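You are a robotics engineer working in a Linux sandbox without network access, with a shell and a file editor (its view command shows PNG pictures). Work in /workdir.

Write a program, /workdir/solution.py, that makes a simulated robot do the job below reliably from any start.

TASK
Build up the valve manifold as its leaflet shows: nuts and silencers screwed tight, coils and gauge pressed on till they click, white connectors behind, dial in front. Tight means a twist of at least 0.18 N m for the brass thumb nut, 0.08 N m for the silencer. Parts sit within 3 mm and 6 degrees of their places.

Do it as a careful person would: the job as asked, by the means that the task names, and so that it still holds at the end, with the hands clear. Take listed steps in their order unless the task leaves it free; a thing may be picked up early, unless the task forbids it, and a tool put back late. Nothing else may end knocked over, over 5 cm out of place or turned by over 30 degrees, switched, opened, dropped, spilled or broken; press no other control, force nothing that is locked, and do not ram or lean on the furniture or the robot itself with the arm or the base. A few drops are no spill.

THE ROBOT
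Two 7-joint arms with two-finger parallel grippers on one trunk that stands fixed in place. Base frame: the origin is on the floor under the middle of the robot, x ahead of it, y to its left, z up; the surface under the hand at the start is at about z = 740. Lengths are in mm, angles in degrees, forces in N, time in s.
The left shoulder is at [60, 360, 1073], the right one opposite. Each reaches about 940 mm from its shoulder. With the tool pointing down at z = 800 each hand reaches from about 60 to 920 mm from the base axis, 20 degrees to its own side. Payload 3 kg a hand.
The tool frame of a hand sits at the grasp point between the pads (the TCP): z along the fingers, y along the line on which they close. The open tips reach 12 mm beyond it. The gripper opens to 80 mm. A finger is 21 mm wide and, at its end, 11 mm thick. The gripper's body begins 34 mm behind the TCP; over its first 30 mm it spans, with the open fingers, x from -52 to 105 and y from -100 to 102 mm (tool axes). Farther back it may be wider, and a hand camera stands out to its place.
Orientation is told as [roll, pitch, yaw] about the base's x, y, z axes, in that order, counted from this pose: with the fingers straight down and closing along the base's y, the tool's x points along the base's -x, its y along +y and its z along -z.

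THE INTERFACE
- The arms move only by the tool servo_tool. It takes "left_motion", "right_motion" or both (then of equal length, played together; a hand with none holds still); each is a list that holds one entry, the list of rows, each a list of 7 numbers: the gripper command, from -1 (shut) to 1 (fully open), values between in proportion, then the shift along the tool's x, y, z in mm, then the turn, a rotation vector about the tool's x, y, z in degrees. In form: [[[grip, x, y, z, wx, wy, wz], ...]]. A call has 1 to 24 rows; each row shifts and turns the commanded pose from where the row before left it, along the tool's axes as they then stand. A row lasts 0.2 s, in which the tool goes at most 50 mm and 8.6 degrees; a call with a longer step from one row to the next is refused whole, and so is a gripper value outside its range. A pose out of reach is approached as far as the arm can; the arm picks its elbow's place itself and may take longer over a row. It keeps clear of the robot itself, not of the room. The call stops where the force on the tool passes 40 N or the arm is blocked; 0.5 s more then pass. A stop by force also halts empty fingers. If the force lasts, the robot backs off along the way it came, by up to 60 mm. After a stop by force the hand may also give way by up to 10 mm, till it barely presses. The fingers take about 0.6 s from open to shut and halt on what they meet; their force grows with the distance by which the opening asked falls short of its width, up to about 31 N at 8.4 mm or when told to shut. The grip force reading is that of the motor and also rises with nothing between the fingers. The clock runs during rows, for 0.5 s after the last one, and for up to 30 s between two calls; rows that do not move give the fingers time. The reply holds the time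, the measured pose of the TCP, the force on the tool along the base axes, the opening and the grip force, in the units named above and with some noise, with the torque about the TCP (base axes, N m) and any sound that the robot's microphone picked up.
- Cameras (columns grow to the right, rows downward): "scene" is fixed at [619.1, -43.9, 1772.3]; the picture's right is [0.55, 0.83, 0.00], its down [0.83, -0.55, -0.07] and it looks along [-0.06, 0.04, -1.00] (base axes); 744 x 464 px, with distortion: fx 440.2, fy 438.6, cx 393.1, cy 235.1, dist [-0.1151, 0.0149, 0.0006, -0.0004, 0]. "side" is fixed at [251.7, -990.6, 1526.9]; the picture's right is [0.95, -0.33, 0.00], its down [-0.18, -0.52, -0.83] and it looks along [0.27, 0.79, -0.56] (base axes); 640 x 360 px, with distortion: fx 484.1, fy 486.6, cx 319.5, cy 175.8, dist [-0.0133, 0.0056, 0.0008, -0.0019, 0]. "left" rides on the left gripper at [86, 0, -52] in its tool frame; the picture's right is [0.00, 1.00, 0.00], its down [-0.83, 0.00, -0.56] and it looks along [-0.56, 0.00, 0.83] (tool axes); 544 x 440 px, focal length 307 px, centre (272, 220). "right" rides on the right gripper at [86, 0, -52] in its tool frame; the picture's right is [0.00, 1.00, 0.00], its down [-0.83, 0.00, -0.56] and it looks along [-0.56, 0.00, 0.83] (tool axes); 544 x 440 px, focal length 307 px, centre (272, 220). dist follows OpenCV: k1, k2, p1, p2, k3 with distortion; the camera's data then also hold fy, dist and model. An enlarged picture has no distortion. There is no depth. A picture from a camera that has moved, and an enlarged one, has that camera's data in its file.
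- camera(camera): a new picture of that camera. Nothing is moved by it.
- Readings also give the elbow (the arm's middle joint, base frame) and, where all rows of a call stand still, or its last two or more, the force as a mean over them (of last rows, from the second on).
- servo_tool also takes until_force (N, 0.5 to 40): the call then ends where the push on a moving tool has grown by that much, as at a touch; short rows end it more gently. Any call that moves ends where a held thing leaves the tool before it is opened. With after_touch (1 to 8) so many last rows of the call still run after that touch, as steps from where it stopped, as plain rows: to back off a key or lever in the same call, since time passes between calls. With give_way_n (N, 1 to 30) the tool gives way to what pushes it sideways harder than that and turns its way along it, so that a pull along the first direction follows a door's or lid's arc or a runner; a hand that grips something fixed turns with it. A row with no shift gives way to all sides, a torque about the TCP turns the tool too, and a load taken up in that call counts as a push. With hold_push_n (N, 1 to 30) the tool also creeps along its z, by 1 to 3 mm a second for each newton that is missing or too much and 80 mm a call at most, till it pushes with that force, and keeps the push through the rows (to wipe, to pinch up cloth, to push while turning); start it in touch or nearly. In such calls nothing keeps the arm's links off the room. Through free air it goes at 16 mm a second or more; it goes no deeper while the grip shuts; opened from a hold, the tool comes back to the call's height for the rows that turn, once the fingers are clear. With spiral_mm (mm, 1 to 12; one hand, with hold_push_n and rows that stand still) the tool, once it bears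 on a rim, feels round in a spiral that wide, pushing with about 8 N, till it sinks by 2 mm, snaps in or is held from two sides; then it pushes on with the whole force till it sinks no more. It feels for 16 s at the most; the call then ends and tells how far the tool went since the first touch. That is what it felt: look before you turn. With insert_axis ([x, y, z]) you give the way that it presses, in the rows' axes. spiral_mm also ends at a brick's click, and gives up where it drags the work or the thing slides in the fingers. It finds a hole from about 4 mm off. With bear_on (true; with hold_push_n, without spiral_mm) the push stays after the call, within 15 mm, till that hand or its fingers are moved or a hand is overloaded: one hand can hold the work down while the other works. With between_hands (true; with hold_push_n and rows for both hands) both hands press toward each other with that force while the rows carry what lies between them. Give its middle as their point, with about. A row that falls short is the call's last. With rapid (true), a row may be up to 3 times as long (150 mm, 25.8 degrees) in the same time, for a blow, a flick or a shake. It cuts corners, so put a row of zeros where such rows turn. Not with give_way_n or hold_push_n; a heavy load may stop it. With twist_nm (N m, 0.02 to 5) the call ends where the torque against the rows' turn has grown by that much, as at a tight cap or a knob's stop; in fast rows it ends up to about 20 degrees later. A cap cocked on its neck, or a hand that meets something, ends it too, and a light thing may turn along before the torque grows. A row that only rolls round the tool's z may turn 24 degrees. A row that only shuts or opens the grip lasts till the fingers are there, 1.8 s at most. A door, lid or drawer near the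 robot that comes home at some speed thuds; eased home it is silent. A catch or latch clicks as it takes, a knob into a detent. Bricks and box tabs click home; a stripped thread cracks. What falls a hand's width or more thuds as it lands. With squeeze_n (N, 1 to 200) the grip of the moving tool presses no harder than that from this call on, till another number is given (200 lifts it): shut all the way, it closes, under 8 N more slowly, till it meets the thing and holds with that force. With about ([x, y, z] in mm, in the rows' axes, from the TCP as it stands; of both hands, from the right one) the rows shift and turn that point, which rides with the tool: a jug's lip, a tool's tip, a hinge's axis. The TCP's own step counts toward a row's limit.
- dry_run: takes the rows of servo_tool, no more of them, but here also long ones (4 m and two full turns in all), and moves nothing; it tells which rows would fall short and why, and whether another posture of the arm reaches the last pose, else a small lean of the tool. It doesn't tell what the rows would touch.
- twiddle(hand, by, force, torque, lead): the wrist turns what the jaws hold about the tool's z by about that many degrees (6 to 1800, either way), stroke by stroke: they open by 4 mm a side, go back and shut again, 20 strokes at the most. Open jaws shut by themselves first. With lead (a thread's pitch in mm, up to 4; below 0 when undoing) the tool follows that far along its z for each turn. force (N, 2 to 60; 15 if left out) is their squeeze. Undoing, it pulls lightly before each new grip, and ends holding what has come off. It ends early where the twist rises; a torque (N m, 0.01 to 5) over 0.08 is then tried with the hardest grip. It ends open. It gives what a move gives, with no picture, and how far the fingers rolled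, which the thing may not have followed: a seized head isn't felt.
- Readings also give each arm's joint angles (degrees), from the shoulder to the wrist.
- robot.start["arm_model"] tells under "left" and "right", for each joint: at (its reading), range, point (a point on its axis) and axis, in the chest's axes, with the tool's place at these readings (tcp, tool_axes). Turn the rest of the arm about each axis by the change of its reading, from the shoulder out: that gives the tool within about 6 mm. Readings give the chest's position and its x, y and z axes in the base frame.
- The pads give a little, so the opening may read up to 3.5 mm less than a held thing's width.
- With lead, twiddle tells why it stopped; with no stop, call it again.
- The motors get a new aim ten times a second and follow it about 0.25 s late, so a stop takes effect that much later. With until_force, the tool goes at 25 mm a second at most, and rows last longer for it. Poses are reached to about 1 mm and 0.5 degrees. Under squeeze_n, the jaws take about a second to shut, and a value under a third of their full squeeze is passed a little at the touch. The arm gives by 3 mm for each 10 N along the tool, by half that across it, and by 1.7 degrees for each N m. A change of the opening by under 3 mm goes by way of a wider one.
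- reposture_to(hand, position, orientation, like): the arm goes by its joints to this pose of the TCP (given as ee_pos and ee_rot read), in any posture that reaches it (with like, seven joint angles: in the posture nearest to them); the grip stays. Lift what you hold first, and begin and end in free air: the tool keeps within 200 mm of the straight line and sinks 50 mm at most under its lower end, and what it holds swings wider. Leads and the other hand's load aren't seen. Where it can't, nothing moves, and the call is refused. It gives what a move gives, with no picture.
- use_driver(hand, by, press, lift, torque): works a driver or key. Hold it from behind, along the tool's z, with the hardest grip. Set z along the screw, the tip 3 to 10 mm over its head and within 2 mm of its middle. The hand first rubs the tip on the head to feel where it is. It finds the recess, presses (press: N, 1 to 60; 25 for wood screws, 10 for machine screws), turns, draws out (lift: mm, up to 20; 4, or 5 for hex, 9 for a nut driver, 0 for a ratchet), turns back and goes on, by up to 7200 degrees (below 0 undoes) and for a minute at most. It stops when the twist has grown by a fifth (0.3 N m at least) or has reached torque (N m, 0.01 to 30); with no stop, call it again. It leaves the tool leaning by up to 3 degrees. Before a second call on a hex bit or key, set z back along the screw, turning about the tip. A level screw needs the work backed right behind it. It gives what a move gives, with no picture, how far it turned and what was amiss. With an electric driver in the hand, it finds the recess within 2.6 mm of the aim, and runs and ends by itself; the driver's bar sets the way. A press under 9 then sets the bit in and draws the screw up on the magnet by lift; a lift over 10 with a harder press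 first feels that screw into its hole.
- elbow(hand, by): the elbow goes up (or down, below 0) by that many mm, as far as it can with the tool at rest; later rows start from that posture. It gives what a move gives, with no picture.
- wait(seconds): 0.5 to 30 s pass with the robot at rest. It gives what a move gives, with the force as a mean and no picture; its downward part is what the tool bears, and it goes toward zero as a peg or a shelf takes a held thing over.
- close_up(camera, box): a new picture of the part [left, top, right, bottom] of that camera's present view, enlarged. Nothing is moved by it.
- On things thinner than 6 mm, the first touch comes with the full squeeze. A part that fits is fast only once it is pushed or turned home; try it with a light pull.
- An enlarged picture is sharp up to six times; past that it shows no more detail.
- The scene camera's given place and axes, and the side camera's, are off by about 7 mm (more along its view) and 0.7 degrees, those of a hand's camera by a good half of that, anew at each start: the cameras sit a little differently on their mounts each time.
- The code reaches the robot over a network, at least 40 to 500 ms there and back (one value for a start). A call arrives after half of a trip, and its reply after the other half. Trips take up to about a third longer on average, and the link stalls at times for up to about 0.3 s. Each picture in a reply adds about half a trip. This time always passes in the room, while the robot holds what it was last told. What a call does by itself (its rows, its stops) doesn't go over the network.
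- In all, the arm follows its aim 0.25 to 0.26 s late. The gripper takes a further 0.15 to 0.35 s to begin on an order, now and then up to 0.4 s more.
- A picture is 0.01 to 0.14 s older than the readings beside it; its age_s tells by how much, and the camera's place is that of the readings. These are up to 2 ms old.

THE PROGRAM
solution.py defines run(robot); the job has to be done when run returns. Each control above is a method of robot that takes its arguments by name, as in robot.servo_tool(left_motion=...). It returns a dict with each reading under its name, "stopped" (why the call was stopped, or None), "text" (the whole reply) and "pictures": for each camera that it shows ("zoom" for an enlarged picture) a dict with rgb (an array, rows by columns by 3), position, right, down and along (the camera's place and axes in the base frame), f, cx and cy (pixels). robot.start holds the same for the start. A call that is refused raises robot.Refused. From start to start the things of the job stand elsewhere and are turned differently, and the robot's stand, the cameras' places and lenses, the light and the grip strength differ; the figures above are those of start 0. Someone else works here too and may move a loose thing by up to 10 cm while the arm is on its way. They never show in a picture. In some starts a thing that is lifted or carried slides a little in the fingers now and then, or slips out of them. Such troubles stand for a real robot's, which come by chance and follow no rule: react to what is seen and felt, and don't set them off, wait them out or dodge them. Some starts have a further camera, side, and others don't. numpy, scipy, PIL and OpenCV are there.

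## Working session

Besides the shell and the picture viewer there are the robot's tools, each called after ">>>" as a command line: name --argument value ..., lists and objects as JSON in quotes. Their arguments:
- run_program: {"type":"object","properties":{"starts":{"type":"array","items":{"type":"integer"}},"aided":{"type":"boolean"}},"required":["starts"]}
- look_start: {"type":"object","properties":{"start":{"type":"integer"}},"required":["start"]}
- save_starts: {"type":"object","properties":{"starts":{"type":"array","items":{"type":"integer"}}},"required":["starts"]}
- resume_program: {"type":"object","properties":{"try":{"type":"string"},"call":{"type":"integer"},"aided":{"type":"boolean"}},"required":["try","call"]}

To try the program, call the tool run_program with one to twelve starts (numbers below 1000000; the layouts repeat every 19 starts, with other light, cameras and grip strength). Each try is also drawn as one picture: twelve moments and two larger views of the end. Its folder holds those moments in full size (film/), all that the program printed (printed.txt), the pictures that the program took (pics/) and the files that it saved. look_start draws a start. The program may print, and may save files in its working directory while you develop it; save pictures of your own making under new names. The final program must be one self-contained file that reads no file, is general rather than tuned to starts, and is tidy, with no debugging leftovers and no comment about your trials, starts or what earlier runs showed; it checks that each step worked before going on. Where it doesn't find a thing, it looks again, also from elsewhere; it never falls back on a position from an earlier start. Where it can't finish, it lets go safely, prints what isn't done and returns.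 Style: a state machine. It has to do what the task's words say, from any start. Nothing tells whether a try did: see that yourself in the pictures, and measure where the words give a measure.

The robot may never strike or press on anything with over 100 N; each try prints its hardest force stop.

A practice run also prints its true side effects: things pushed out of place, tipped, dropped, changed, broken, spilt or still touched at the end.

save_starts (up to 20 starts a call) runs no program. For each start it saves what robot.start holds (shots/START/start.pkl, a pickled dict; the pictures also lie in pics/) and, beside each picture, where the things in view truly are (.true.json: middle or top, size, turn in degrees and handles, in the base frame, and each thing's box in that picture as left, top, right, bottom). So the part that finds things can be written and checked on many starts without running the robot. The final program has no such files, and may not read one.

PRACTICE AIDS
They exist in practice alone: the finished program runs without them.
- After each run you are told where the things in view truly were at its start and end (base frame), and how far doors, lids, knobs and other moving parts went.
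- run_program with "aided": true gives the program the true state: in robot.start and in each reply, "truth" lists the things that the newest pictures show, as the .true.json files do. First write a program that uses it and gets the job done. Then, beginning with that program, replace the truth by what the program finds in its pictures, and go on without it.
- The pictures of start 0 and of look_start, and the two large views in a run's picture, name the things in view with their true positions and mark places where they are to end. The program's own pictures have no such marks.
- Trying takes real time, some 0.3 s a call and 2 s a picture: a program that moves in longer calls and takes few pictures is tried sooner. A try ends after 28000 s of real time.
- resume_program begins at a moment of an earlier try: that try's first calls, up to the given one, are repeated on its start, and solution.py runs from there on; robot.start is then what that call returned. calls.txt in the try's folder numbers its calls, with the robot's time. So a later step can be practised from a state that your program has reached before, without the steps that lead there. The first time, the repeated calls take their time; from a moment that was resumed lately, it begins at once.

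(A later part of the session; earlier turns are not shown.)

```bash
cd /workdir; cat src/60_hand.py src/65_plan.py
```

```text
# ---------------------------------------------------------------- hands

SAFE_Z = 845.0
TIP, PAD_HALF, WIDE_OPEN = 12.0, 10.5, 80.0
BODY_BOXES = np.array([[(-30, 30), (-102, 102), (-110, -33)], [(-52, -28), (-16, 16), (-82, -44)],
                       [(70, 108), (-16, 16), (-85, -47)], [(30, 75), (-8, 8), (-112, -66)],
                       [(-72, 72), (-72, 72), (-150, -112)], [(-50, 50), (-50, 50), (-300, -105)]], float)
BODY_BALLS, BALL_RADIUS = np.array([(0, -55, -72.0), (0, 55, -79.5)]), 50.0
BODY_POINTS = np.concatenate([box(*sides).skin(25) for sides in BODY_BOXES])
NO_LOAD = np.zeros((0, 3))


def finger_points(opening):
    half = opening / 2
    return np.array([(x, sign * y, z) for x in (-PAD_HALF, PAD_HALF) for sign in (-1, 1)
                     for y, z in ((half, TIP), (half + 11, TIP), (half + 21.5, -3))])


class Hand:
    """One arm with its gripper and camera."""

    def __init__(self, robot, side):
        self.robot, self.side = robot, side
        self.outward = 1 if side == "left" else -1
        self.shoulder = np.array(robot.start["chest position"]) + robot.start["arm_model"][side]["point"][0]
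        self.balls = BODY_BALLS * (1, self.outward, 1)
        self.park = placed(tool_down(), (450, 400 * self.outward, 1000))
        self.lens, self.sounds, self.load = Lens(), "", NO_LOAD
        self.read(robot.start)
        self.aim, self.grip = self.pose.copy(), WIDE_OPEN

    def read(self, reply):
        self.pose = shift(*reply[self.side + "_ee_pos"])
        angles = Rotation.from_euler("xyz", reply[self.side + "_ee_rot"], degrees=True)
        self.pose[:3, :3] = angles.as_matrix() @ DOWN[:3, :3]
        self.opening = reply[self.side + "_gripper_width"]
        self.torque = reply[self.side + "_wrist_torque"][2]
        self.stopped = reply.get("stopped")
        self.sounds += "".join(re.findall(r"^heard:.*", reply["text"], re.MULTILINE))

    def lean_and_roll(self, pose):
        """An orientation as a lean from straight down and a yaw, and the middle of the wrist's range of yaws."""
        lean = swing(-UP, pose[:3, 2])
        yaw = heading(-(turn(*-lean) @ pose)[:3, 0])
        middle = heading(pose[:3, 3] - self.shoulder) - 45 * self.outward
        return lean, (yaw - middle + 180) % 360 - 180 + middle, middle

    def reaches(self, pose):
        _, yaw, middle = self.lean_and_roll(pose)
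        wrist = apply(inverse(pose @ shift(z=-210)), self.shoulder)
        stretch = math.hypot(math.hypot(wrist[0], wrist[1]) - 88, wrist[2])
        return stretch < 708 and abs(yaw - middle) < 152

    def outline(self, pose):
        """Points on the hand, its open fingers and what it carries."""
        return apply(pose, np.concatenate([BODY_POINTS, finger_points(WIDE_OPEN), self.load]))

    def raised(self, pose):
        """The pose, lifted if need be till the hand and its load clear all the parts."""
        return shift(z=max(SAFE_Z - self.outline(pose)[:, 2].min(), 0)) @ pose

    def facing(self, point, away, orientation):
        """The pose in which the camera has the point in its middle, that far away."""
        camera = placed(orientation, 0) @ self.lens.mount
        return placed(orientation, point - away * camera[:3, 2] - camera[:3, 3])

    def path(self, poses, step, angle=7.5, ease=False):
        """Poses in short steps from the present aim through the given ones; with ease, the last grow shorter."""
        for start, end in zip([self.aim, *poses], poses):
            (lean0, yaw0, _), (lean1, yaw1, _) = self.lean_and_roll(start), self.lean_and_roll(end)
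            turning = np.linalg.norm(lean1 - lean0) + abs(yaw1 - yaw0)
            count = math.ceil(max(distance(start, end) / step, turning / angle, 0.5))
            shares = np.arange(1, count + 1.0)
            if ease and end is poses[-1]:
                shares = np.r_[shares[:-1], count - vec(0.45, 0.15, 0.03, 0)]
            for share in shares / count:
                yield placed(turn(*(lean0 + share * (lean1 - lean0))) @ tool_down(yaw0 + share * (yaw1 - yaw0)),
                             start[:3, 3] + share * (end - start)[:3, 3])

    def row(self, *change):
        return [float(value) for value in (2 * self.grip / WIDE_OPEN - 1, *(change or [0] * 6))]

    def rows(self, path):
        poses = [self.aim, *path]
        changes = [inverse(start) @ end for start, end in zip(poses, poses[1:])]
        return [self.row(*change[:3, 3], *rotation_vector(change)) for change in changes]

    def play(self, rows, **options):
        """Runs rows of any number; tells whether they were stopped."""
        for first in range(0, len(rows), 24):
            batch = rows[first:first + 24]
            self.read(self.robot.servo_tool(**{self.side + "_motion": [batch]}, **options))
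            for row in batch:
                self.aim = self.aim @ shift(*row[1:4]) @ turn(*row[4:])
            if self.stopped:
                self.aim = self.pose.copy()
                break
        return bool(self.stopped)

    def can_follow(self, poses):
        rows = self.rows(self.path(poses, 250, 70))
        return "short" not in self.robot.dry_run(**{self.side + "_motion": [rows]})["text"]

    def move(self, *poses, step=40.0):
        """Goes through these poses in free air and comes to rest at the last."""
        goal = poses[-1]
        if not self.play(self.rows(self.path(poses, step, ease=True)) + [self.row()] * 2):
            self.settle(goal, 1.6)
        if self.stopped or distance(self.pose, goal) > 5 or twist(self.pose, goal) > 3:
            raise Trouble(f"the {self.side} hand did not get to {goal[:3, 3].round()}")

    def settle(self, goal, tolerance=0.5):
        """Takes out what is left between the hand and a pose close by."""
        for _ in range(3):
            if self.stopped or max(distance(self.pose, goal), 1.5 * twist(self.pose, goal)) < tolerance:
                break
            error = inverse(self.pose) @ goal
            self.aim = goal @ inverse(shift(*0.75 * error[:3, 3]) @ turn(*0.75 * rotation_vector(error)))
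            self.feel(goal, 8, 4)

    def feel(self, goal, force, step):
        """Creeps toward a pose; tells whether the hand met something on the way."""
        return self.play(self.rows(self.path([goal], step)) + [self.row()], until_force=force)

    def spiral(self, radius):
        """Feels round for a hole while pushing straight down."""
        downward = [float(value) for value in -self.pose[2, :3]]
        self.play([self.row()] * 2, hold_push_n=8, spiral_mm=radius, insert_axis=downward)
        self.aim = self.pose.copy()

    def roll(self, angle, **options):
        """Turns about the tool's z, clockwise from behind; tells whether that was stopped."""
        count = math.ceil(abs(angle) / 20 + 1e-6)
        return self.play([self.row(0, 0, 0, 0, 0, angle / count)] * count, **options)

    def mean_torque(self):
        readings = []
        for _ in range(4):
            self.play([self.row()] * 2)
            readings.append(self.torque)
        return np.mean(readings)

    def set_grip(self, opening, **options):
        self.grip = min(opening, WIDE_OPEN)
        self.play([self.row()] * 3, **options)

    def holds(self, width):
        return width - 3.5 < self.opening < width + 1.5

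    def look(self, point=None, span=None):
        """A picture; with a point, enlarged so that it shows span mm around it."""
        if point is None:
            picture = self.robot.camera(camera=self.side)["pictures"][self.side]
        else:
            local = apply(inverse(self.pose @ self.lens.mount), point)
            size = PICTURE_SIZE * np.clip(span * FOCAL / local[2] / PICTURE_SIZE[1], 1 / 6, 0.98)
            corner = np.clip((PICTURE_SIZE - size) / 2 + FOCAL * local[:2] / local[2], 0, PICTURE_SIZE - size)
            edges = [int(value) for value in (*corner, *(corner + size))]
            picture = self.robot.close_up(camera=self.side, box=edges)["pictures"]["zoom"]
        axes = np.stack([picture[name] for name in ("right", "down", "along")], axis=1)
        tool = np.eye(4)
        tool[:3, :3] = Rotation.from_matrix(axes @ CAMERA_IN_TOOL[:3, :3].T).as_matrix()
        tool[:3, 3] = picture["position"] - apply(tool, CAMERA_IN_TOOL[:3, 3])
        return View(self.lens, tool, self.opening, picture)


# ---------------------------------------------------------------- routes and viewpoints

def leaflet_room(scene, hand, pose, points):
    return min(scene.leaflet_gap(points), scene.leaflet_gap(apply(pose, hand.balls)) - BALL_RADIUS)


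def is_clear(scene, hand, pose, margin):
    """Whether the hand reaches a pose, above the parts and off the leaflet."""
    points = hand.outline(pose)
    return hand.reaches(pose) and points[:, 2].min() > SAFE_Z - 8 and leaflet_room(scene, hand, pose, points) > margin


def route(scene, hand, goal):
    """Waypoints from one raised pose to another."""
    ends = [leaflet_room(scene, hand, pose, hand.outline(pose)) for pose in (hand.aim, goal)]
    margin = min(20, min(ends) - 1)
    for back, rise in ((0, 0), (0, 30), (45, 0), (45, 40), (100, 50), (170, 80)):
        detour = shift(-back, 0, rise)
        way = [detour @ hand.aim, detour @ goal, goal] if back or rise else [goal]
        if all(is_clear(scene, hand, pose, margin) for pose in list(hand.path(way, 30, 12))[1:-1]):
            return way
    raise Trouble(f"no way for the {hand.side} hand to {goal[:3, 3].round()}")


def viewpoint(scene, hand, points, others, taken, away):
    """A pose from which the hand's camera sees most of the points, and otherwise than from the poses taken."""
    centre, options = points.mean(axis=0), []
    sights = [(pose @ hand.lens.mount)[:3, 3] - centre for pose in taken]
    near_yaw = hand.lean_and_roll(taken[0] if taken else hand.aim)[1]
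    for yaw, pitch in itertools.product(range(-150, 151, 30), (-22, 0, 22)):
        pose = hand.raised(hand.facing(centre, away, tool_down(yaw, pitch)))
        if is_clear(scene, hand, pose, 20):
            view = View(hand.lens, pose, WIDE_OPEN)
            apart = min((angle_between(view.camera[:3, 3] - centre, sight) for sight in sights), default=90)
            turning = abs(hand.lean_and_roll(pose)[1] - near_yaw)
            options.append((2.5 * ramp(apart, 38, 10) - 3 * in_sight(view, points, others).mean()
                            + turning / 250 + abs(pitch) / 100 + RANDOM.uniform(0, 0.15), pose))
    if not options:
        raise Trouble(f"the {hand.side} hand can't look at {centre.round()}")
    return min(options, key=lambda option: option[0])[1]


# ---------------------------------------------------------------- choosing grasps

BACK = 45.0
RELEASE = 3.6
MOST_LEAN = 56.0
PAD_POINTS = plane_grid(np.linspace(-9.6, 9.6, 13), np.arange(-2.75, TIP, 0.5)).reshape(-1, 3)[:, [0, 2, 1]]


def body_gap(hand, local):
    """How far points, given in the tool's axes, stay from the hand's body as it comes along its z."""
    local = local[local[:, 2] < -5]
    if not len(local):
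        return 20.0
    aside = abs(local[:, None, :2] - BODY_BOXES[:, :2].mean(axis=2)) - np.ptp(BODY_BOXES[:, :2], axis=2) / 2
    boxes = np.maximum(aside.max(axis=2), local[:, 2:] - BODY_BOXES[:, 2, 1])
    offsets = local[:, None] - hand.balls
    offsets[..., 2] = np.maximum(offsets[..., 2], 0)
    return min(boxes.min(), np.linalg.norm(offsets, axis=2).min() - BALL_RADIUS)


def finger_gap(local, width, opening):
    """The same for the room that the fingers need to shut on that width; their tips may just touch."""
    x, y, z = abs(local[:, 0]), abs(local[:, 1]), local[:, 2]
    inside = np.maximum(x - PAD_HALF, width / 2 - y)
    tips = np.maximum(y - opening / 2 - 11, z - TIP + 1.2)
    links = np.maximum(y - opening / 2 - 21.5, z + 3)
    return np.maximum(inside, np.minimum(tips, links)).min(initial=20.0)


def lean_of(pose):
    return angle_between(pose[:3, 2], -UP)


def hand_cost(scene, hand, pose, cloud, width, opening):
    """How awkward a pose is for a hand; infinite where it doesn't reach or would touch something."""
    back = pose @ shift(z=-BACK)
    if not hand.reaches(pose) or not hand.reaches(back):
        return math.inf
    body, fingers = apply(pose, BODY_POINTS), apply(pose, finger_points(opening))
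    room = min(body[:, 2].min() - TABLE_Z, apply(pose, hand.balls)[:, 2].min() - BALL_RADIUS - TABLE_Z,
               leaflet_room(scene, hand, pose, body) - 3, scene.leaflet_gap(fingers) + 1,
               leaflet_room(scene, hand, back, apply(back, BODY_POINTS)) - 3)
    if room < 2 or fingers[:, 2].min() < TABLE_Z - 0.6:
        return math.inf
    local = apply(inverse(pose), cloud)
    tight = finger_gap(local, width, opening)
    room = min(room, body_gap(hand, local)) if tight > 0.6 else 0
    if room < 1:
        return math.inf
    _, yaw, middle = hand.lean_and_roll(pose)
    low = body[body[:, 2] < TABLE_Z + 125]
    trespass = abs(apply(inverse(scene.manifold), low)[:, 1]).max(initial=0) - 340
    across = -hand.outward * pose[1, 3]
    shunned = sum(ramp(twist(pose, other), 30, 10) for other in scene.shunned if distance(pose, other) < 10)
    return (1.5 * ramp(tight, 3, 0.6) + 1.5 * ramp(room, 8, 1) + (lean_of(pose) / 25) ** 2
            + 0.5 * (abs(yaw - middle - 45 * hand.outward) / 120) ** 2
            + 3 * ramp(trespass, 0, 100) + ramp(across, 0, 400) + 2 * shunned)


@dataclasses.dataclass
class Grasp:
    pose: np.ndarray        # of the tool, in the part's frame
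    contact: np.ndarray     # the middle of where the pads touch, in the tool's frame
    width: float
    opening: float
    cost: float


# For each way to shut on a part: its heading in the part's frame, the width there,
# the points to aim at, and how far the fingertips may pass them.
BODY_HOLDS = [(0, 20, [(x, 0, 12) for x in (-4, 0, -10, 6, -17, 14)], (0, -3.5, 5, 9.5)),
              (90, 56, [(0, y, 12) for y in (0, -5, 5)], (0, -3.5, 5, 9.5))]
HOLDS = {
    "gasket": [(0, 20, [(x, 0, 1) for x in (0, 6, 12, 18, 23)], (1, 2.5, 4.5)),
               (90, 56, [(0, y, 1) for y in (0, 5, 9)], (1, 2.5, 4.5))],
    "blue valve": BODY_HOLDS, "yellow valve": BODY_HOLDS, "red valve": BODY_HOLDS, "block": BODY_HOLDS,
    "bar": [(90, 18, [(0, y, 4) for y in (0, 8, 16, 22, 30, 45, 60, 75, 88)], (3, 1))],
    "nut": [(0, 25.4, [(0, 0, 10)], (7.5, 4))],
    "coil": [(0, 22, [(x, 0, 12) for x in (0, -4, 4)], (0, -3.5, 5, 9.5)), (90, 29.7, [(3.85, 0, 12)], (1, -2, 6))],
    "silencer": [(0, 21.8, [(0, 0, z) for z in (22, 16)], (6, 1, 10))],
    "gauge": [(90, 20, [(0, 0, 30.3)], (4, -2, -8)), (0, 40, [(x, 0, 30.3) for x in (0, 3, -3, 6, -6)], (8, 4))],
}


@functools.cache
def grasps(kind):
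    """All the grasps whose pads get a fair hold of the part."""
    shape, found = SHAPES[kind], []
    for closing, width, points, depths in HOLDS[kind]:
        family = []
        for point, depth, pitch in itertools.product(points, depths, np.arange(-180, 180, 7.5)):
            slant = math.radians((pitch + 45) % 90 - 45)
            ahead = (depth - PAD_HALF * abs(math.sin(slant))) / math.cos(slant) - TIP
            pose = shift(*point) @ tool_down(closing, pitch) @ shift(z=ahead)
            touched = [shape.gap(apply(pose, PAD_POINTS + (0, sign * (width / 2 - 0.7), 0))) < 0 for sign in (-1, 1)]
            pressed = PAD_POINTS[touched[0] & touched[1]]
            if len(pressed) > 3:
                family.append((pose, len(pressed), pressed.mean(axis=0)))
        most = np.percentile([count for _, count, _ in family], 90)
        for (pose, count, contact), flip in itertools.product(family, HALF_TURNS):
            view = View(Lens(), pose @ flip, width)
            lever = np.linalg.norm((apply(pose, contact) - shape.centre)[:2])
            cost = (4 * max(1 - count / most, 0) ** 2 + min((lever / 18) ** 2, lever / 14) + 0.9 * (width > 29)
                    + 2 * (not view.covers(view.project(shape.corners), 15).any()))
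            if count > 0.1 * most:
                found += [Grasp(pose @ flip, apply(flip, contact), width, width + 2 * play, cost + extra)
                          for play, extra in ((5, 0), (2, 1))]
    return found


@functools.cache
def rough_grasps(kind):
    """These and more that are askew to the part, which turns into line as the fingers shut."""
    skin, found = SHAPES[kind].skin, list(grasps(kind))
    upright = [grasp for grasp in found if lean_of(grasp.pose) < 46 and grasp.cost < 4]
    for grasp in RANDOM.choice(upright, 9000):
        roll, yaw, depth = RANDOM.uniform(-1, 1, 3) * (18, 0.75 * heading((grasp.width, 2 * PAD_HALF)), 2)
        pose = grasp.pose @ shift(*grasp.contact) @ turn(z=yaw) @ turn(x=roll) @ shift(z=depth) @ shift(*-grasp.contact)
        local, side = apply(inverse(pose), skin), apply(inverse(grasp.pose), skin)[:, 1]
        between = (abs(local[:, 0]) < PAD_HALF) & (local[:, 2] < TIP - 0.8)
        if min((between & (sign * side > grasp.width / 2 - 0.5)).sum() for sign in (-1, 1)) > 3:
            opening = 2 * abs(local[abs(local[:, 0]) < PAD_HALF + 2, 1]).max() + 5
            found.append(Grasp(pose, grasp.contact, grasp.width, opening, grasp.cost + 2 + abs(yaw) / 15 + abs(roll) / 8))
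    return found


def free_yaws(scene, hands, part, position, width, opening):
    """The hand that can turn farthest while it points down at the part, and its first and last yaw."""
    cloud, options = scene.cloud(position, part), []
    for hand in hands:
        yaws = hand.lean_and_roll(placed(DOWN, position))[2] + np.arange(140, -141, -10)
        costs = {yaw: hand_cost(scene, hand, placed(tool_down(yaw), position), cloud, width, opening) for yaw in yaws}
        for is_free, span in itertools.groupby(yaws, lambda yaw: costs[yaw] < math.inf):
            span = list(span)
            if is_free and len(span) > 3:
                options.append((len(span) + 3 * hand.outward * np.sign(position[1]), hand, span[0], span[-1]))
    if not options:
        raise Trouble(f"no room to work on the {part.kind}")
    return max(options, key=lambda option: option[0])[1:]


# ---------------------------------------------------------------- choosing what to move

LIFTS = np.r_[0.5:6:0.5, 6:14:1.5, 16:50:4]


@dataclasses.dataclass
class Plan:
    """Which hand takes a part how, and to which seat."""

    hand: Hand
    part: Part
    grasp: Grasp
    start: np.ndarray       # the part's pose, and the same at the seat, turned to suit the grasp
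    target: np.ndarray
    seat: Seat
    way_out: np.ndarray
    cost: float

    @property
    def pick(self):
        return self.start @ self.grasp.pose


def lying_over(scene, shape, pose, *without):
    """The loose parts that a shape would meet if it were lifted straight up from that pose."""
    skin, found = apply(pose, shape.skin), []
    for other in scene.loose():
        if other not in without and np.linalg.norm((other.centre - skin.mean(0))[:2]) < shape.radius + other.shape.radius:
            local, upward = apply(inverse(other.pose), skin), other.pose[2, :3]
            below = local[(other.shape.gap(local) > -0.5) | (not without)]
            if sum((other.shape.gap(below + lift * upward) < -0.8).sum() > 2 for lift in LIFTS) > 0:
                found.append(other)
    return found


def way_out_of(scene, part):
    """The shortest sideways step after which nothing fixed is over the part, or None."""
    skin, loose = apply(part.pose, part.shape.skin), scene.loose() + [part]
    skin = skin[scene.gaps(skin, *loose) > -0.7]
    steps = [vec(0, 0, 0)]
    if not scene.floors(part.shape, part.pose):
        steps += [apply(turn(z=angle), (length, 0, 1.5)) for length in (6, 12) for angle in range(0, 360, 45)]
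    for step in steps:
        stops = [step / 2, step] + [step + UP * lift for lift in LIFTS[3::3]]
        if all(scene.gaps(skin + stop, *loose).min() > -0.8 for stop in stops):
            return step
    return None if len(steps) > 1 else steps[0]


def best_plan(scene, hands, part, seats, limit=30.0):
    """The least awkward way to bring the part to one of the seats, or None."""
    way_out, turns = way_out_of(scene, part), twins(part.kind)
    if way_out is None or not seats:
        return None
    choices = rough_grasps(part.kind) if seats[0].is_spare else grasps(part.kind)
    axes = np.array([grasp.pose[:3, 2] for grasp in choices])
    near, own = scene.cloud(part.centre, part), apply(part.pose, part.shape.skin)
    clouds = [scene.cloud(seat.pose[:3, 3], part) for seat in seats]

    def lean_costs(pose):
        leans = np.degrees(np.arccos(np.max([-axes @ (pose @ twin)[2, :3] for twin in turns], axis=0).clip(-1, 1)))
        return np.where(leans < MOST_LEAN, (leans / 25) ** 2, math.inf)

    def pick_cost(hand, start, grasp):
        pose = start @ grasp.pose
        if lean_of(pose) > MOST_LEAN or body_gap(hand, apply(inverse(pose), own)) < 1:
            return math.inf
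        return grasp.cost + hand_cost(scene, hand, pose, near, grasp.width, grasp.opening)

    end_bounds = np.transpose([seat.cost + lean_costs(seat.pose) for seat in seats])
    bounds = lean_costs(part.pose) + end_bounds.min(axis=1) + [grasp.cost for grasp in choices]
    best = None
    for k, hand in itertools.product(np.argsort(bounds), hands):
        if bounds[k] > limit:
            break
        grasp = choices[k]
        cost, start = min(((pick_cost(hand, part.pose @ twin, grasp), part.pose @ twin) for twin in turns),
                          key=lambda option: option[0])
        lifted = shift(*(way_out + 15 * UP)) @ start @ grasp.pose
        if cost + end_bounds[k].min() > limit or hand_cost(scene, hand, lifted, near, grasp.width, grasp.width) == math.inf:
            continue
        for j, twin in itertools.product(np.argsort(end_bounds[k]), turns):
            if cost + end_bounds[k, j] > limit:
                break
            seat = seats[j]
            pose = shift(z=seat.drop) @ seat.pose @ twin @ grasp.pose
            total = cost + seat.cost + hand_cost(scene, hand, pose, clouds[j], grasp.width, grasp.width + RELEASE)
            if total < limit:
                best, limit = Plan(hand, part, grasp, start, seat.pose @ twin, seat, way_out, total), total - 0.05
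    return best


def cheapest_plan(scene, hands, parts, seat, limit):
    best = None
    for part in parts:
        best = best_plan(scene, hands, part, [seat], best.cost if best else limit) or best
    return best


def spare_seats(scene, part):
    """Seats for a part in each of its rests and headings, each at a roomy place of the table."""
    corner, shape = scene.manifold @ shift(BENCH_FRONT + 10, -335, -MANIFOLD_HEIGHT), part.shape
    free = np.pad(np.ones((580, 290), np.uint8), 1)
    for thing, pose in scene.things(part):
        for solid in thing.solids:
            corners = apply(inverse(corner) @ pose, solid.corners)[:, :2]
            cv2.fillConvexPoly(free, cv2.convexHull(corners.round().astype(np.int32)), 0)
    room, seats = cv2.distanceTransform(free, cv2.DIST_L2, 3), []
    places = plane_grid(np.arange(0, 290, 8), np.arange(0, 580, 8)).reshape(-1, 3)
    remote = np.linalg.norm(apply(corner, places) - (part.centre + scene.manifold[:3, 3]) / 2, axis=1)
    for (rank, rest), yaw in itertools.product(enumerate(shape.rests), range(0, 360, 45)):
        orientation = turn(z=yaw) @ turn(*swing(rest + 1e-6, UP))
        outline = apply(orientation, shape.skin[::5] - shape.centre)
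        clearance = sample(room, (places[:, None] + outline)[..., :2]).min(axis=1)
        best = (np.minimum(clearance, 45) - 0.03 * remote).argmax()
        if clearance[best] > 6:
            pose = shape.resting(corner @ orientation, apply(corner, places[best]))
            cost = 3 * (rank > 0) + 2 * ramp(clearance[best], 40, 6)
            seats.append(Seat(part.kind, pose, entry=10, drop=4, caught=30, cost=cost, is_spare=True))
    return seats


def stopovers(scene, hands, part, seat):
    """The spare seats from which the part could go on to its own."""
    found, start = [], part.pose
    for spare in spare_seats(scene, part):
        part.pose = spare.pose
        onward = best_plan(scene, hands, part, [seat], 11)
        if onward:
            found.append(dataclasses.replace(spare, cost=onward.cost))
    part.pose = start
    return found


def next_plan(scene, hands, seat):
    """The next move toward filling a seat: a part straight to it, or else something set aside first."""
    parts, intruders = scene.loose(seat.kind), lying_over(scene, SHAPES[seat.kind], seat.pose)
    covers = {part: [other for other in intruders if other is not part]
              + lying_over(scene, part.shape, part.pose, part) for part in parts}
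    ready = [part for part in parts if not covers[part]]

    def plans():
        yield cheapest_plan(scene, hands, ready, seat, 13)
        for cover in itertools.chain(*covers.values()):
            yield best_plan(scene, hands, cover, spare_seats(scene, cover))
        for part in ready:
            yield best_plan(scene, hands, part, stopovers(scene, hands, part, seat), 20)
        yield cheapest_plan(scene, hands, parts, seat, 30)
        for part in parts:
            skin = apply(part.pose, part.shape.skin)
            gaps = {other: other.shape.gap(apply(inverse(other.pose), skin)).min() for other in scene.loose()}
            for other in sorted(gaps, key=gaps.get):
                if other is not part and gaps[other] < 35:
                    yield best_plan(scene, hands, other, spare_seats(scene, other))

    return next(filter(None, plans()), None)
```

```bash
cd /workdir; cat src/70_job.py
```

```text
# ---------------------------------------------------------------- the job

MOST_SETBACKS = 12
CLICK_FORCE = 24.0
# Yaw, pitch, distance and sideways offset of the pictures of the ports, for the left hand.
PORT_LOOKS = [(0, 25, 190, 85), (0, 10, 190, -85), (0, 20, 150, 0), (15, -15, 140, 0), (-90, 10, 160, 0), (-150, 0, 160, 0)]
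# Place over the manifold and pitch of the pictures of the whole bench, for the left hand.
BENCH_LOOKS = [(0, 80, 10), (100, 80, 0), (110, 240, 0), (0, 240, 10)]
# The width across a screwed part, and the height over its seat at which the TCP turns it.
TURNING_HOLDS = {"nut": (25.4, 20.5), "silencer": (21.8, 37.0)}
GASKET_NUDGES = [(0.9, 0), (-0.9, 0), (0, 0.9), (0, -0.9), (1.8, 0), (-1.8, 0)]


class Job:
    """A state machine: each state is a method that does one step, checks it and returns the next state."""

    def __init__(self, robot):
        self.robot = robot
        self.hands = [Hand(robot, side) for side in ("right", "left")]
        self.hand = self.hands[0]
        self.scene, self.is_calibrated = Scene(shift(630, 0, TABLE_Z + MANIFOLD_HEIGHT)), False
        self.seat = self.part = self.plan = self.held = self.focus = self.stroke_ends = None
        self.surveys = self.attempts = self.strokes = 0
        self.setbacks = collections.Counter()

    def run(self):
        state = self.locate
        while state:
            try:
                state = state()
            except (Trouble, self.robot.Refused) as trouble:
                print(f"{state.__name__}: {trouble}")
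                state = None if state == self.finish else self.recover

    # ------------------------------------------------------------ moves that several states share

    def go(self, hand, goal, grip=None):
        """Takes a hand over the parts to a raised pose, with the other one out of its way."""
        other = self.hands[hand is self.hands[0]]
        for mover, pose in ((other, other.park), (hand, goal)):
            if mover is hand or distance(mover.aim, pose) > 10:
                self.hand = mover
                self.back_off()
                mover.grip = mover.grip if grip is None else grip
                mover.move(*route(self.scene, mover, pose), step=25 if len(mover.load) else 40)

    def back_off(self):
        """Takes the hand up from among the parts: an empty one first along its fingers."""
        hand = self.hand
        if distance(hand.raised(hand.aim), hand.aim) > 6:
            hand.feel(shift(z=25) @ hand.aim if len(hand.load) else hand.aim @ shift(z=-BACK), 12, 5)
            hand.move(hand.raised(hand.aim), step=20)

    def come_down(self, hand, pose, opening):
        """Brings the fingers along their z to just before a pose among the parts."""
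        back, near = pose @ shift(z=-BACK), pose @ shift(z=-7)
        self.go(hand, hand.raised(back), opening)
        if not hand.can_follow([back, pose]):
            raise Trouble(f"the {hand.side} hand can't take that pose")
        hand.move(back, step=15)
        hand.settle(back, 0.8)
        if hand.feel(near, 4, 5):
            raise Trouble("the fingers met something on their way down")
        hand.settle(near, 0.7)

    def observe(self, hand, pose, comes_first):
        """Corrects the scene from two pictures of the part: from the given pose and from another side."""
        part = self.part
        self.focus = part.centre
        aside = viewpoint(self.scene, hand, apply(part.pose, part.shape.skin[::7]), self.scene.things(part), [pose], 200)
        views = []
        for place in (pose, aside) if comes_first else (aside, pose):
            self.go(hand, place, WIDE_OPEN)
            views.append(hand.look(part.centre, 2 * part.shape.radius + 60))
        review(self.scene, views, part)
        if part not in self.scene.parts:
            raise Trouble(f"the {part.kind} is not where it was expected")

    def count_setback(self):
        """Tells whether there have been too many of them over the present seat."""
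        self.setbacks[self.seat] += 1
        return self.setbacks[self.seat] > MOST_SETBACKS

    # ------------------------------------------------------------ finding things

    def locate(self):
        for aside, hand in itertools.product((0, 220), self.hands):
            middle = vec(630, aside * hand.outward, TABLE_Z + MANIFOLD_HEIGHT)
            self.go(hand, hand.facing(middle, 330, tool_down(0, 12)))
            score, manifold = match_manifold(hand.look(), shift(*middle), (130, 200), np.arange(-20, 20.1, 1.5))
            if score > 3:
                self.scene = Scene(manifold)
                return self.calibrate
        raise Trouble("the manifold is not in sight")

    def calibrate(self):
        """Measures the manifold, and on its ports how the hands' cameras are mounted."""
        manifold, sightings = self.scene.manifold, []
        for hand in self.hands:
            middle, known = manifold[:3, 3], len(sightings)
            for yaw, pitch, away, aside in PORT_LOOKS:
                pose = hand.raised(hand.facing(middle + (0, aside * hand.outward, 0), away, tool_down(yaw * hand.outward, pitch)))
                if hand.reaches(pose):
                    self.go(hand, pose)
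                    view = hand.look(middle, 150)
                    ports = port_pixels(view, match_manifold(view, manifold, (20, 20), np.arange(-3, 3.1))[1])
                    sightings += [(view, ports)] * (len(ports) >= 6)
            if len(sightings) < known + 3:
                raise Trouble("the manifold's ports don't show")
            manifold, misfit = adjust(sightings, manifold)
            if misfit > 0.4:
                raise Trouble("the pictures of the manifold disagree")
        self.scene, self.is_calibrated = Scene(manifold), True
        return self.survey

    def survey(self):
        """Looks over the whole bench; each later time from other places."""
        scene, views = self.scene, []
        for hand in sorted(self.hands, key=lambda hand: hand is not self.hand):
            for x, y, pitch in BENCH_LOOKS:
                change = RANDOM.uniform(-1, 1, 3) * (40, 50, 45) * (self.surveys > 0)
                place = apply(scene.manifold, (x + change[0], y * hand.outward + change[1], 218))
                pose = placed(tool_down(change[2], pitch), place)
                while not is_clear(scene, hand, pose, 20) and pose[0, 3] > 400:
                    pose = shift(-10) @ pose
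                self.go(hand, pose, WIDE_OPEN)
                views.append(hand.look())
            hand.lens.gain = colour_gain(views[-len(BENCH_LOOKS)], scene.manifold)
        leaflet = find_leaflet(scene.manifold, views)
        scene.leaflet = scene.leaflet if leaflet is None else leaflet
        take_stock(scene, views)
        self.surveys += 1
        return self.choose

    def search(self):
        """Looks from three sides at the place where something went amiss."""
        focus, self.focus = vec(*self.focus[:2], TABLE_Z + 10), None
        hand = min(self.hands, key=lambda hand: np.linalg.norm(hand.shoulder - focus) - 80 * (hand is self.hand))
        around = focus + plane_grid(*[np.arange(-90, 91, 30)] * 2).reshape(-1, 3)
        views = []
        for _ in range(3):
            self.go(hand, viewpoint(self.scene, hand, around, (), [view.tool for view in views], 240), WIDE_OPEN)
            views.append(hand.look())
        take_stock(self.scene, views)
        return self.choose

    # ------------------------------------------------------------ moving a part

    def choose(self):
        """Picks the leaflet's first open step, and the way to go about it."""
        scene, self.plan = self.scene, None
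        self.seat = next(iter(scene.open_seats()), None)
        if self.seat is None:
            return self.inspect
        if self.count_setback():
            return self.finish
        self.part = scene.occupant(self.seat)
        if self.part:
            return self.start_screwing if self.seat.torque else self.press
        if self.seat.kind == "coil":
            armatures = [apply(part.pose, (ARMATURE_X, 0, 24)) for part in scene.parts if part.kind.endswith("valve")]
            self.seat.pose[:2, 3] = min(armatures, key=lambda point: np.linalg.norm(point - self.seat.pose[:3, 3]))[:2]
        parts = scene.loose(self.seat.kind)
        if not parts:
            return self.survey
        self.plan = next_plan(scene, self.hands, self.seat)
        if self.plan is None:
            self.focus = parts[self.setbacks[self.seat] % len(parts)].centre
            return self.search
        return self.approach

    def approach(self):
        """Measures the part from close by, and fits the grasp to that."""
        hand, self.part, known = self.plan.hand, self.plan.part, len(self.scene.parts)
        self.observe(hand, hand.raised(self.plan.pick @ shift(z=-BACK)), False)
        if len(self.scene.parts) < known and self.setbacks[self.seat] < 2:
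            return self.search
        self.plan = best_plan(self.scene, [hand], self.part, [self.plan.seat], self.plan.cost + 4)
        return self.grasp if self.plan else self.choose

    def grasp(self):
        plan, hand = self.plan, self.plan.hand
        self.come_down(hand, plan.pick, plan.grasp.opening)
        hand.feel(plan.pick @ shift(z=0.8), 3, 1.5)
        if apply(inverse(plan.pick), hand.pose[:3, 3])[2] < -2.5:
            raise Trouble(f"the fingers did not get round the {plan.part.kind}")
        hand.set_grip(0, squeeze_n=200)
        if not hand.holds(plan.grasp.width):
            raise Trouble(f"the fingers missed the {plan.part.kind}")
        miss = inverse(hand.pose) @ plan.pick
        self.held = shift(miss[0, 3], 0, miss[2, 3]) @ turn(y=rotation_vector(miss)[1]) @ inverse(plan.grasp.pose)
        self.scene.parts.remove(plan.part)
        return self.carry

    def carry(self):
        plan, hand = self.plan, self.plan.hand
        hand.load, self.attempts = apply(self.held, plan.part.shape.corners), 0
        for step in (plan.way_out + UP, 12 * UP):
            if hand.feel(shift(*step) @ hand.aim, 10, 3):
                self.held = None
                raise Trouble(f"the {plan.part.kind} did not come along")
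        self.go(hand, hand.raised(plan.target @ inverse(self.held)))
        return self.let_go if plan.seat.is_spare else self.line_up

    def line_up(self):
        """Brings the part over its seat, and sees there how it sits in the fingers."""
        plan, hand, shape = self.plan, self.plan.hand, self.plan.part.shape
        self.attempts += 1
        above = shift(z=plan.seat.entry + 8) @ plan.target @ inverse(self.held)
        if hand.feel(above, 4, 5):
            hand.feel(shift(z=12) @ hand.aim, 8, 4)
        if not hand.holds(plan.grasp.width):
            raise Trouble(f"the {plan.part.kind} slipped")
        view = hand.look(apply(hand.pose @ self.held, shape.centre), 2 * shape.radius + 30)
        seen = fit_held(shape, view.tool @ self.held, view, plan.grasp.contact)
        if seen.agreement < 0.6 * shape.least_agreement or self.attempts > 3:
            raise Trouble(f"the {plan.part.kind} can't be lined up")
        self.held = inverse(view.tool) @ seen.pose
        goal = shift(z=plan.seat.drop + 2.5) @ plan.target @ inverse(self.held)
        cloud = self.scene.cloud(plan.target[:3, 3])
        if twist(goal, above) > 5 and hand_cost(self.scene, hand, goal, cloud, plan.grasp.width, plan.grasp.width) == math.inf:
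            raise Trouble(f"the {plan.part.kind} has turned too far in the fingers")
        return self.insert

    def insert(self):
        plan, hand, seat = self.plan, self.plan.hand, self.plan.seat
        goal = plan.target @ inverse(self.held)

        def is_in():
            return seat.height(hand.pose @ self.held) < seat.caught

        hand.sounds = ""
        for nudge in [(0, 0)] + GASKET_NUDGES * (seat.kind == "gasket"):
            entry = shift(*nudge, seat.entry) @ goal
            hand.feel(entry, 4, 4)
            hand.settle(entry)
            hand.feel(shift(*nudge, -1.5) @ goal, 4, 1.5)
            if is_in():
                break
        if not is_in() and seat.kind != "gasket":
            hand.spiral(3.5)
        if not is_in():
            return self.line_up
        if seat.clicks:
            hand.feel(shift(z=-CLICK_FORCE / 2) @ hand.aim, CLICK_FORCE, 1)
        seat.is_fast = seat.clicks and self.has_clicked()
        return self.release

    def release(self):
        plan, hand = self.plan, self.plan.hand
        plan.part.pose = plan.target
        if plan.seat.torque:
            plan.part.pose = shift(z=plan.seat.drop) @ plan.target
        hand.set_grip(plan.grasp.width + RELEASE)
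        hand.load, self.held = NO_LOAD, None
        self.scene.parts.append(plan.part)
        return self.check

    def check(self):
        """Sees where the part has come to rest."""
        self.back_off()
        self.observe(self.hand, self.hand.aim, True)
        return self.choose

    # ------------------------------------------------------------ fastening

    def has_clicked(self):
        return bool(re.search("snap|click", self.hand.sounds))

    def press(self):
        """Presses a part home with the shut fingertips."""
        top = apply(self.part.pose, self.part.shape.corners)[:, 2].max()
        position = vec(*self.part.pose[:2, 3], top + TIP)
        hand, first, last = free_yaws(self.scene, self.hands, self.part, shift(z=-3)[:3, 3] + position, 0, 0)
        pose = placed(tool_down(np.clip(0, last, first)), position)
        self.come_down(hand, pose, 0)
        hand.sounds = ""
        hand.feel(shift(z=-25) @ pose, 32, 1)
        self.seat.is_fast = self.has_clicked()
        return self.check

    def start_screwing(self):
        width, height = TURNING_HOLDS[self.seat.kind]
        position = apply(self.seat.pose, (0, 0, height))
        hand, *yaws = free_yaws(self.scene, self.hands, self.part, position, width, width + 6)
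        self.stroke_ends, self.strokes, hand.sounds = yaws, 0, ""
        pose = placed(tool_down(yaws[0]), position)
        self.come_down(hand, pose, width + 6)
        if hand.feel(pose, 4, 2):
            raise Trouble(f"the fingers did not get round the {self.seat.kind}")
        return self.stroke

    def unwind(self):
        """Opens the fingers and rolls them back to the start of a stroke."""
        hand, (width, height) = self.hand, TURNING_HOLDS[self.seat.kind]
        hand.set_grip(width + 6)
        hand.roll(hand.lean_and_roll(hand.pose)[1] - self.stroke_ends[0])
        hand.settle(placed(tool_down(self.stroke_ends[0]), apply(self.seat.pose, (0, 0, height))), 0.6)

    def take_hold(self, squeeze):
        self.hand.set_grip(0, squeeze_n=squeeze)
        if not self.hand.holds(TURNING_HOLDS[self.seat.kind][0]):
            raise Trouble(f"the fingers missed the {self.seat.kind}")

    def stroke(self):
        """Runs the part down its thread with a light grip, till it meets its seat."""
        sweep = self.stroke_ends[0] - self.stroke_ends[1]
        self.strokes += 1
        if self.strokes * sweep > 3600:
            raise Trouble(f"the {self.seat.kind} does not come home")
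        self.unwind()
        self.take_hold(12)
        return self.tighten if self.hand.roll(sweep, twist_nm=0.08) else self.stroke

    def tighten(self):
        """Turns on in small steps with a firm grip till the twist is enough."""
        hand, seat = self.hand, self.seat
        self.unwind()
        idle = hand.mean_torque()
        self.take_hold(200)
        for _ in range(15):
            hand.roll(2)
            if hand.torque - idle > 0.6 * seat.torque and hand.mean_torque() - idle > seat.torque:
                seat.is_fast = True
                break
        if "crack" in hand.sounds:
            self.setbacks[seat] = MOST_SETBACKS
            raise Trouble(f"the thread of the {seat.kind} cracked")
        if not seat.is_fast:
            return self.stroke
        hand.set_grip(hand.opening + 6)
        self.part.pose = seat.pose.copy()
        return self.check

    # ------------------------------------------------------------ setbacks and the end

    def recover(self):
        """Decides what to do after a step that failed."""
        if self.plan:
            self.scene.shunned.append(self.plan.pick)
        is_loaded, self.held = self.held is not None and self.hand.opening > 1, None
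        if self.count_setback() and self.setbacks[self.seat] > MOST_SETBACKS + 3:
            return self.finish
        return self.put_back if is_loaded else self.let_go

    def put_back(self):
        self.go(self.hand, self.hand.raised(shift(z=30) @ self.plan.pick))
        return self.let_go

    def let_go(self):
        """Lowers what the hand may hold till it rests, opens the fingers and withdraws."""
        hand = self.hand
        if len(hand.load):
            self.focus = hand.pose[:3, 3]
            if hand.opening > 1:
                hand.feel(shift(z=TABLE_Z - hand.outline(hand.aim)[:, 2].min() - 3) @ hand.aim, 3, 3)
        if hand.grip == 0:
            hand.set_grip(hand.opening + 5)
        hand.load, self.held = NO_LOAD, None
        self.back_off()
        if not self.is_calibrated:
            return self.locate
        return self.survey if self.focus is None else self.search

    def inspect(self):
        """Looks the finished work over once more."""
        for y in (100, 0, -130):
            points = apply(self.scene.manifold, plane_grid([-20, 20], [y - 50, y, y + 50], 30).reshape(-1, 3))
            views = []
            for _ in range(2):
                self.go(self.hand, viewpoint(self.scene, self.hand, points, (), [view.tool for view in views], 200))
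                views.append(self.hand.look())
            review(self.scene, views)
        return self.choose if self.scene.open_seats() else self.finish

    def finish(self):
        for seat in self.scene.open_seats():
            place = apply(inverse(self.scene.manifold), seat.pose[:3, 3]).round()
            print(f"not done: the {seat.kind} at {place} on the manifold")
        if not self.scene.open_seats():
            print("the manifold is built up")
        self.go(self.hand, self.hand.park, WIDE_OPEN)


def run(robot):
    Job(robot).run()
```

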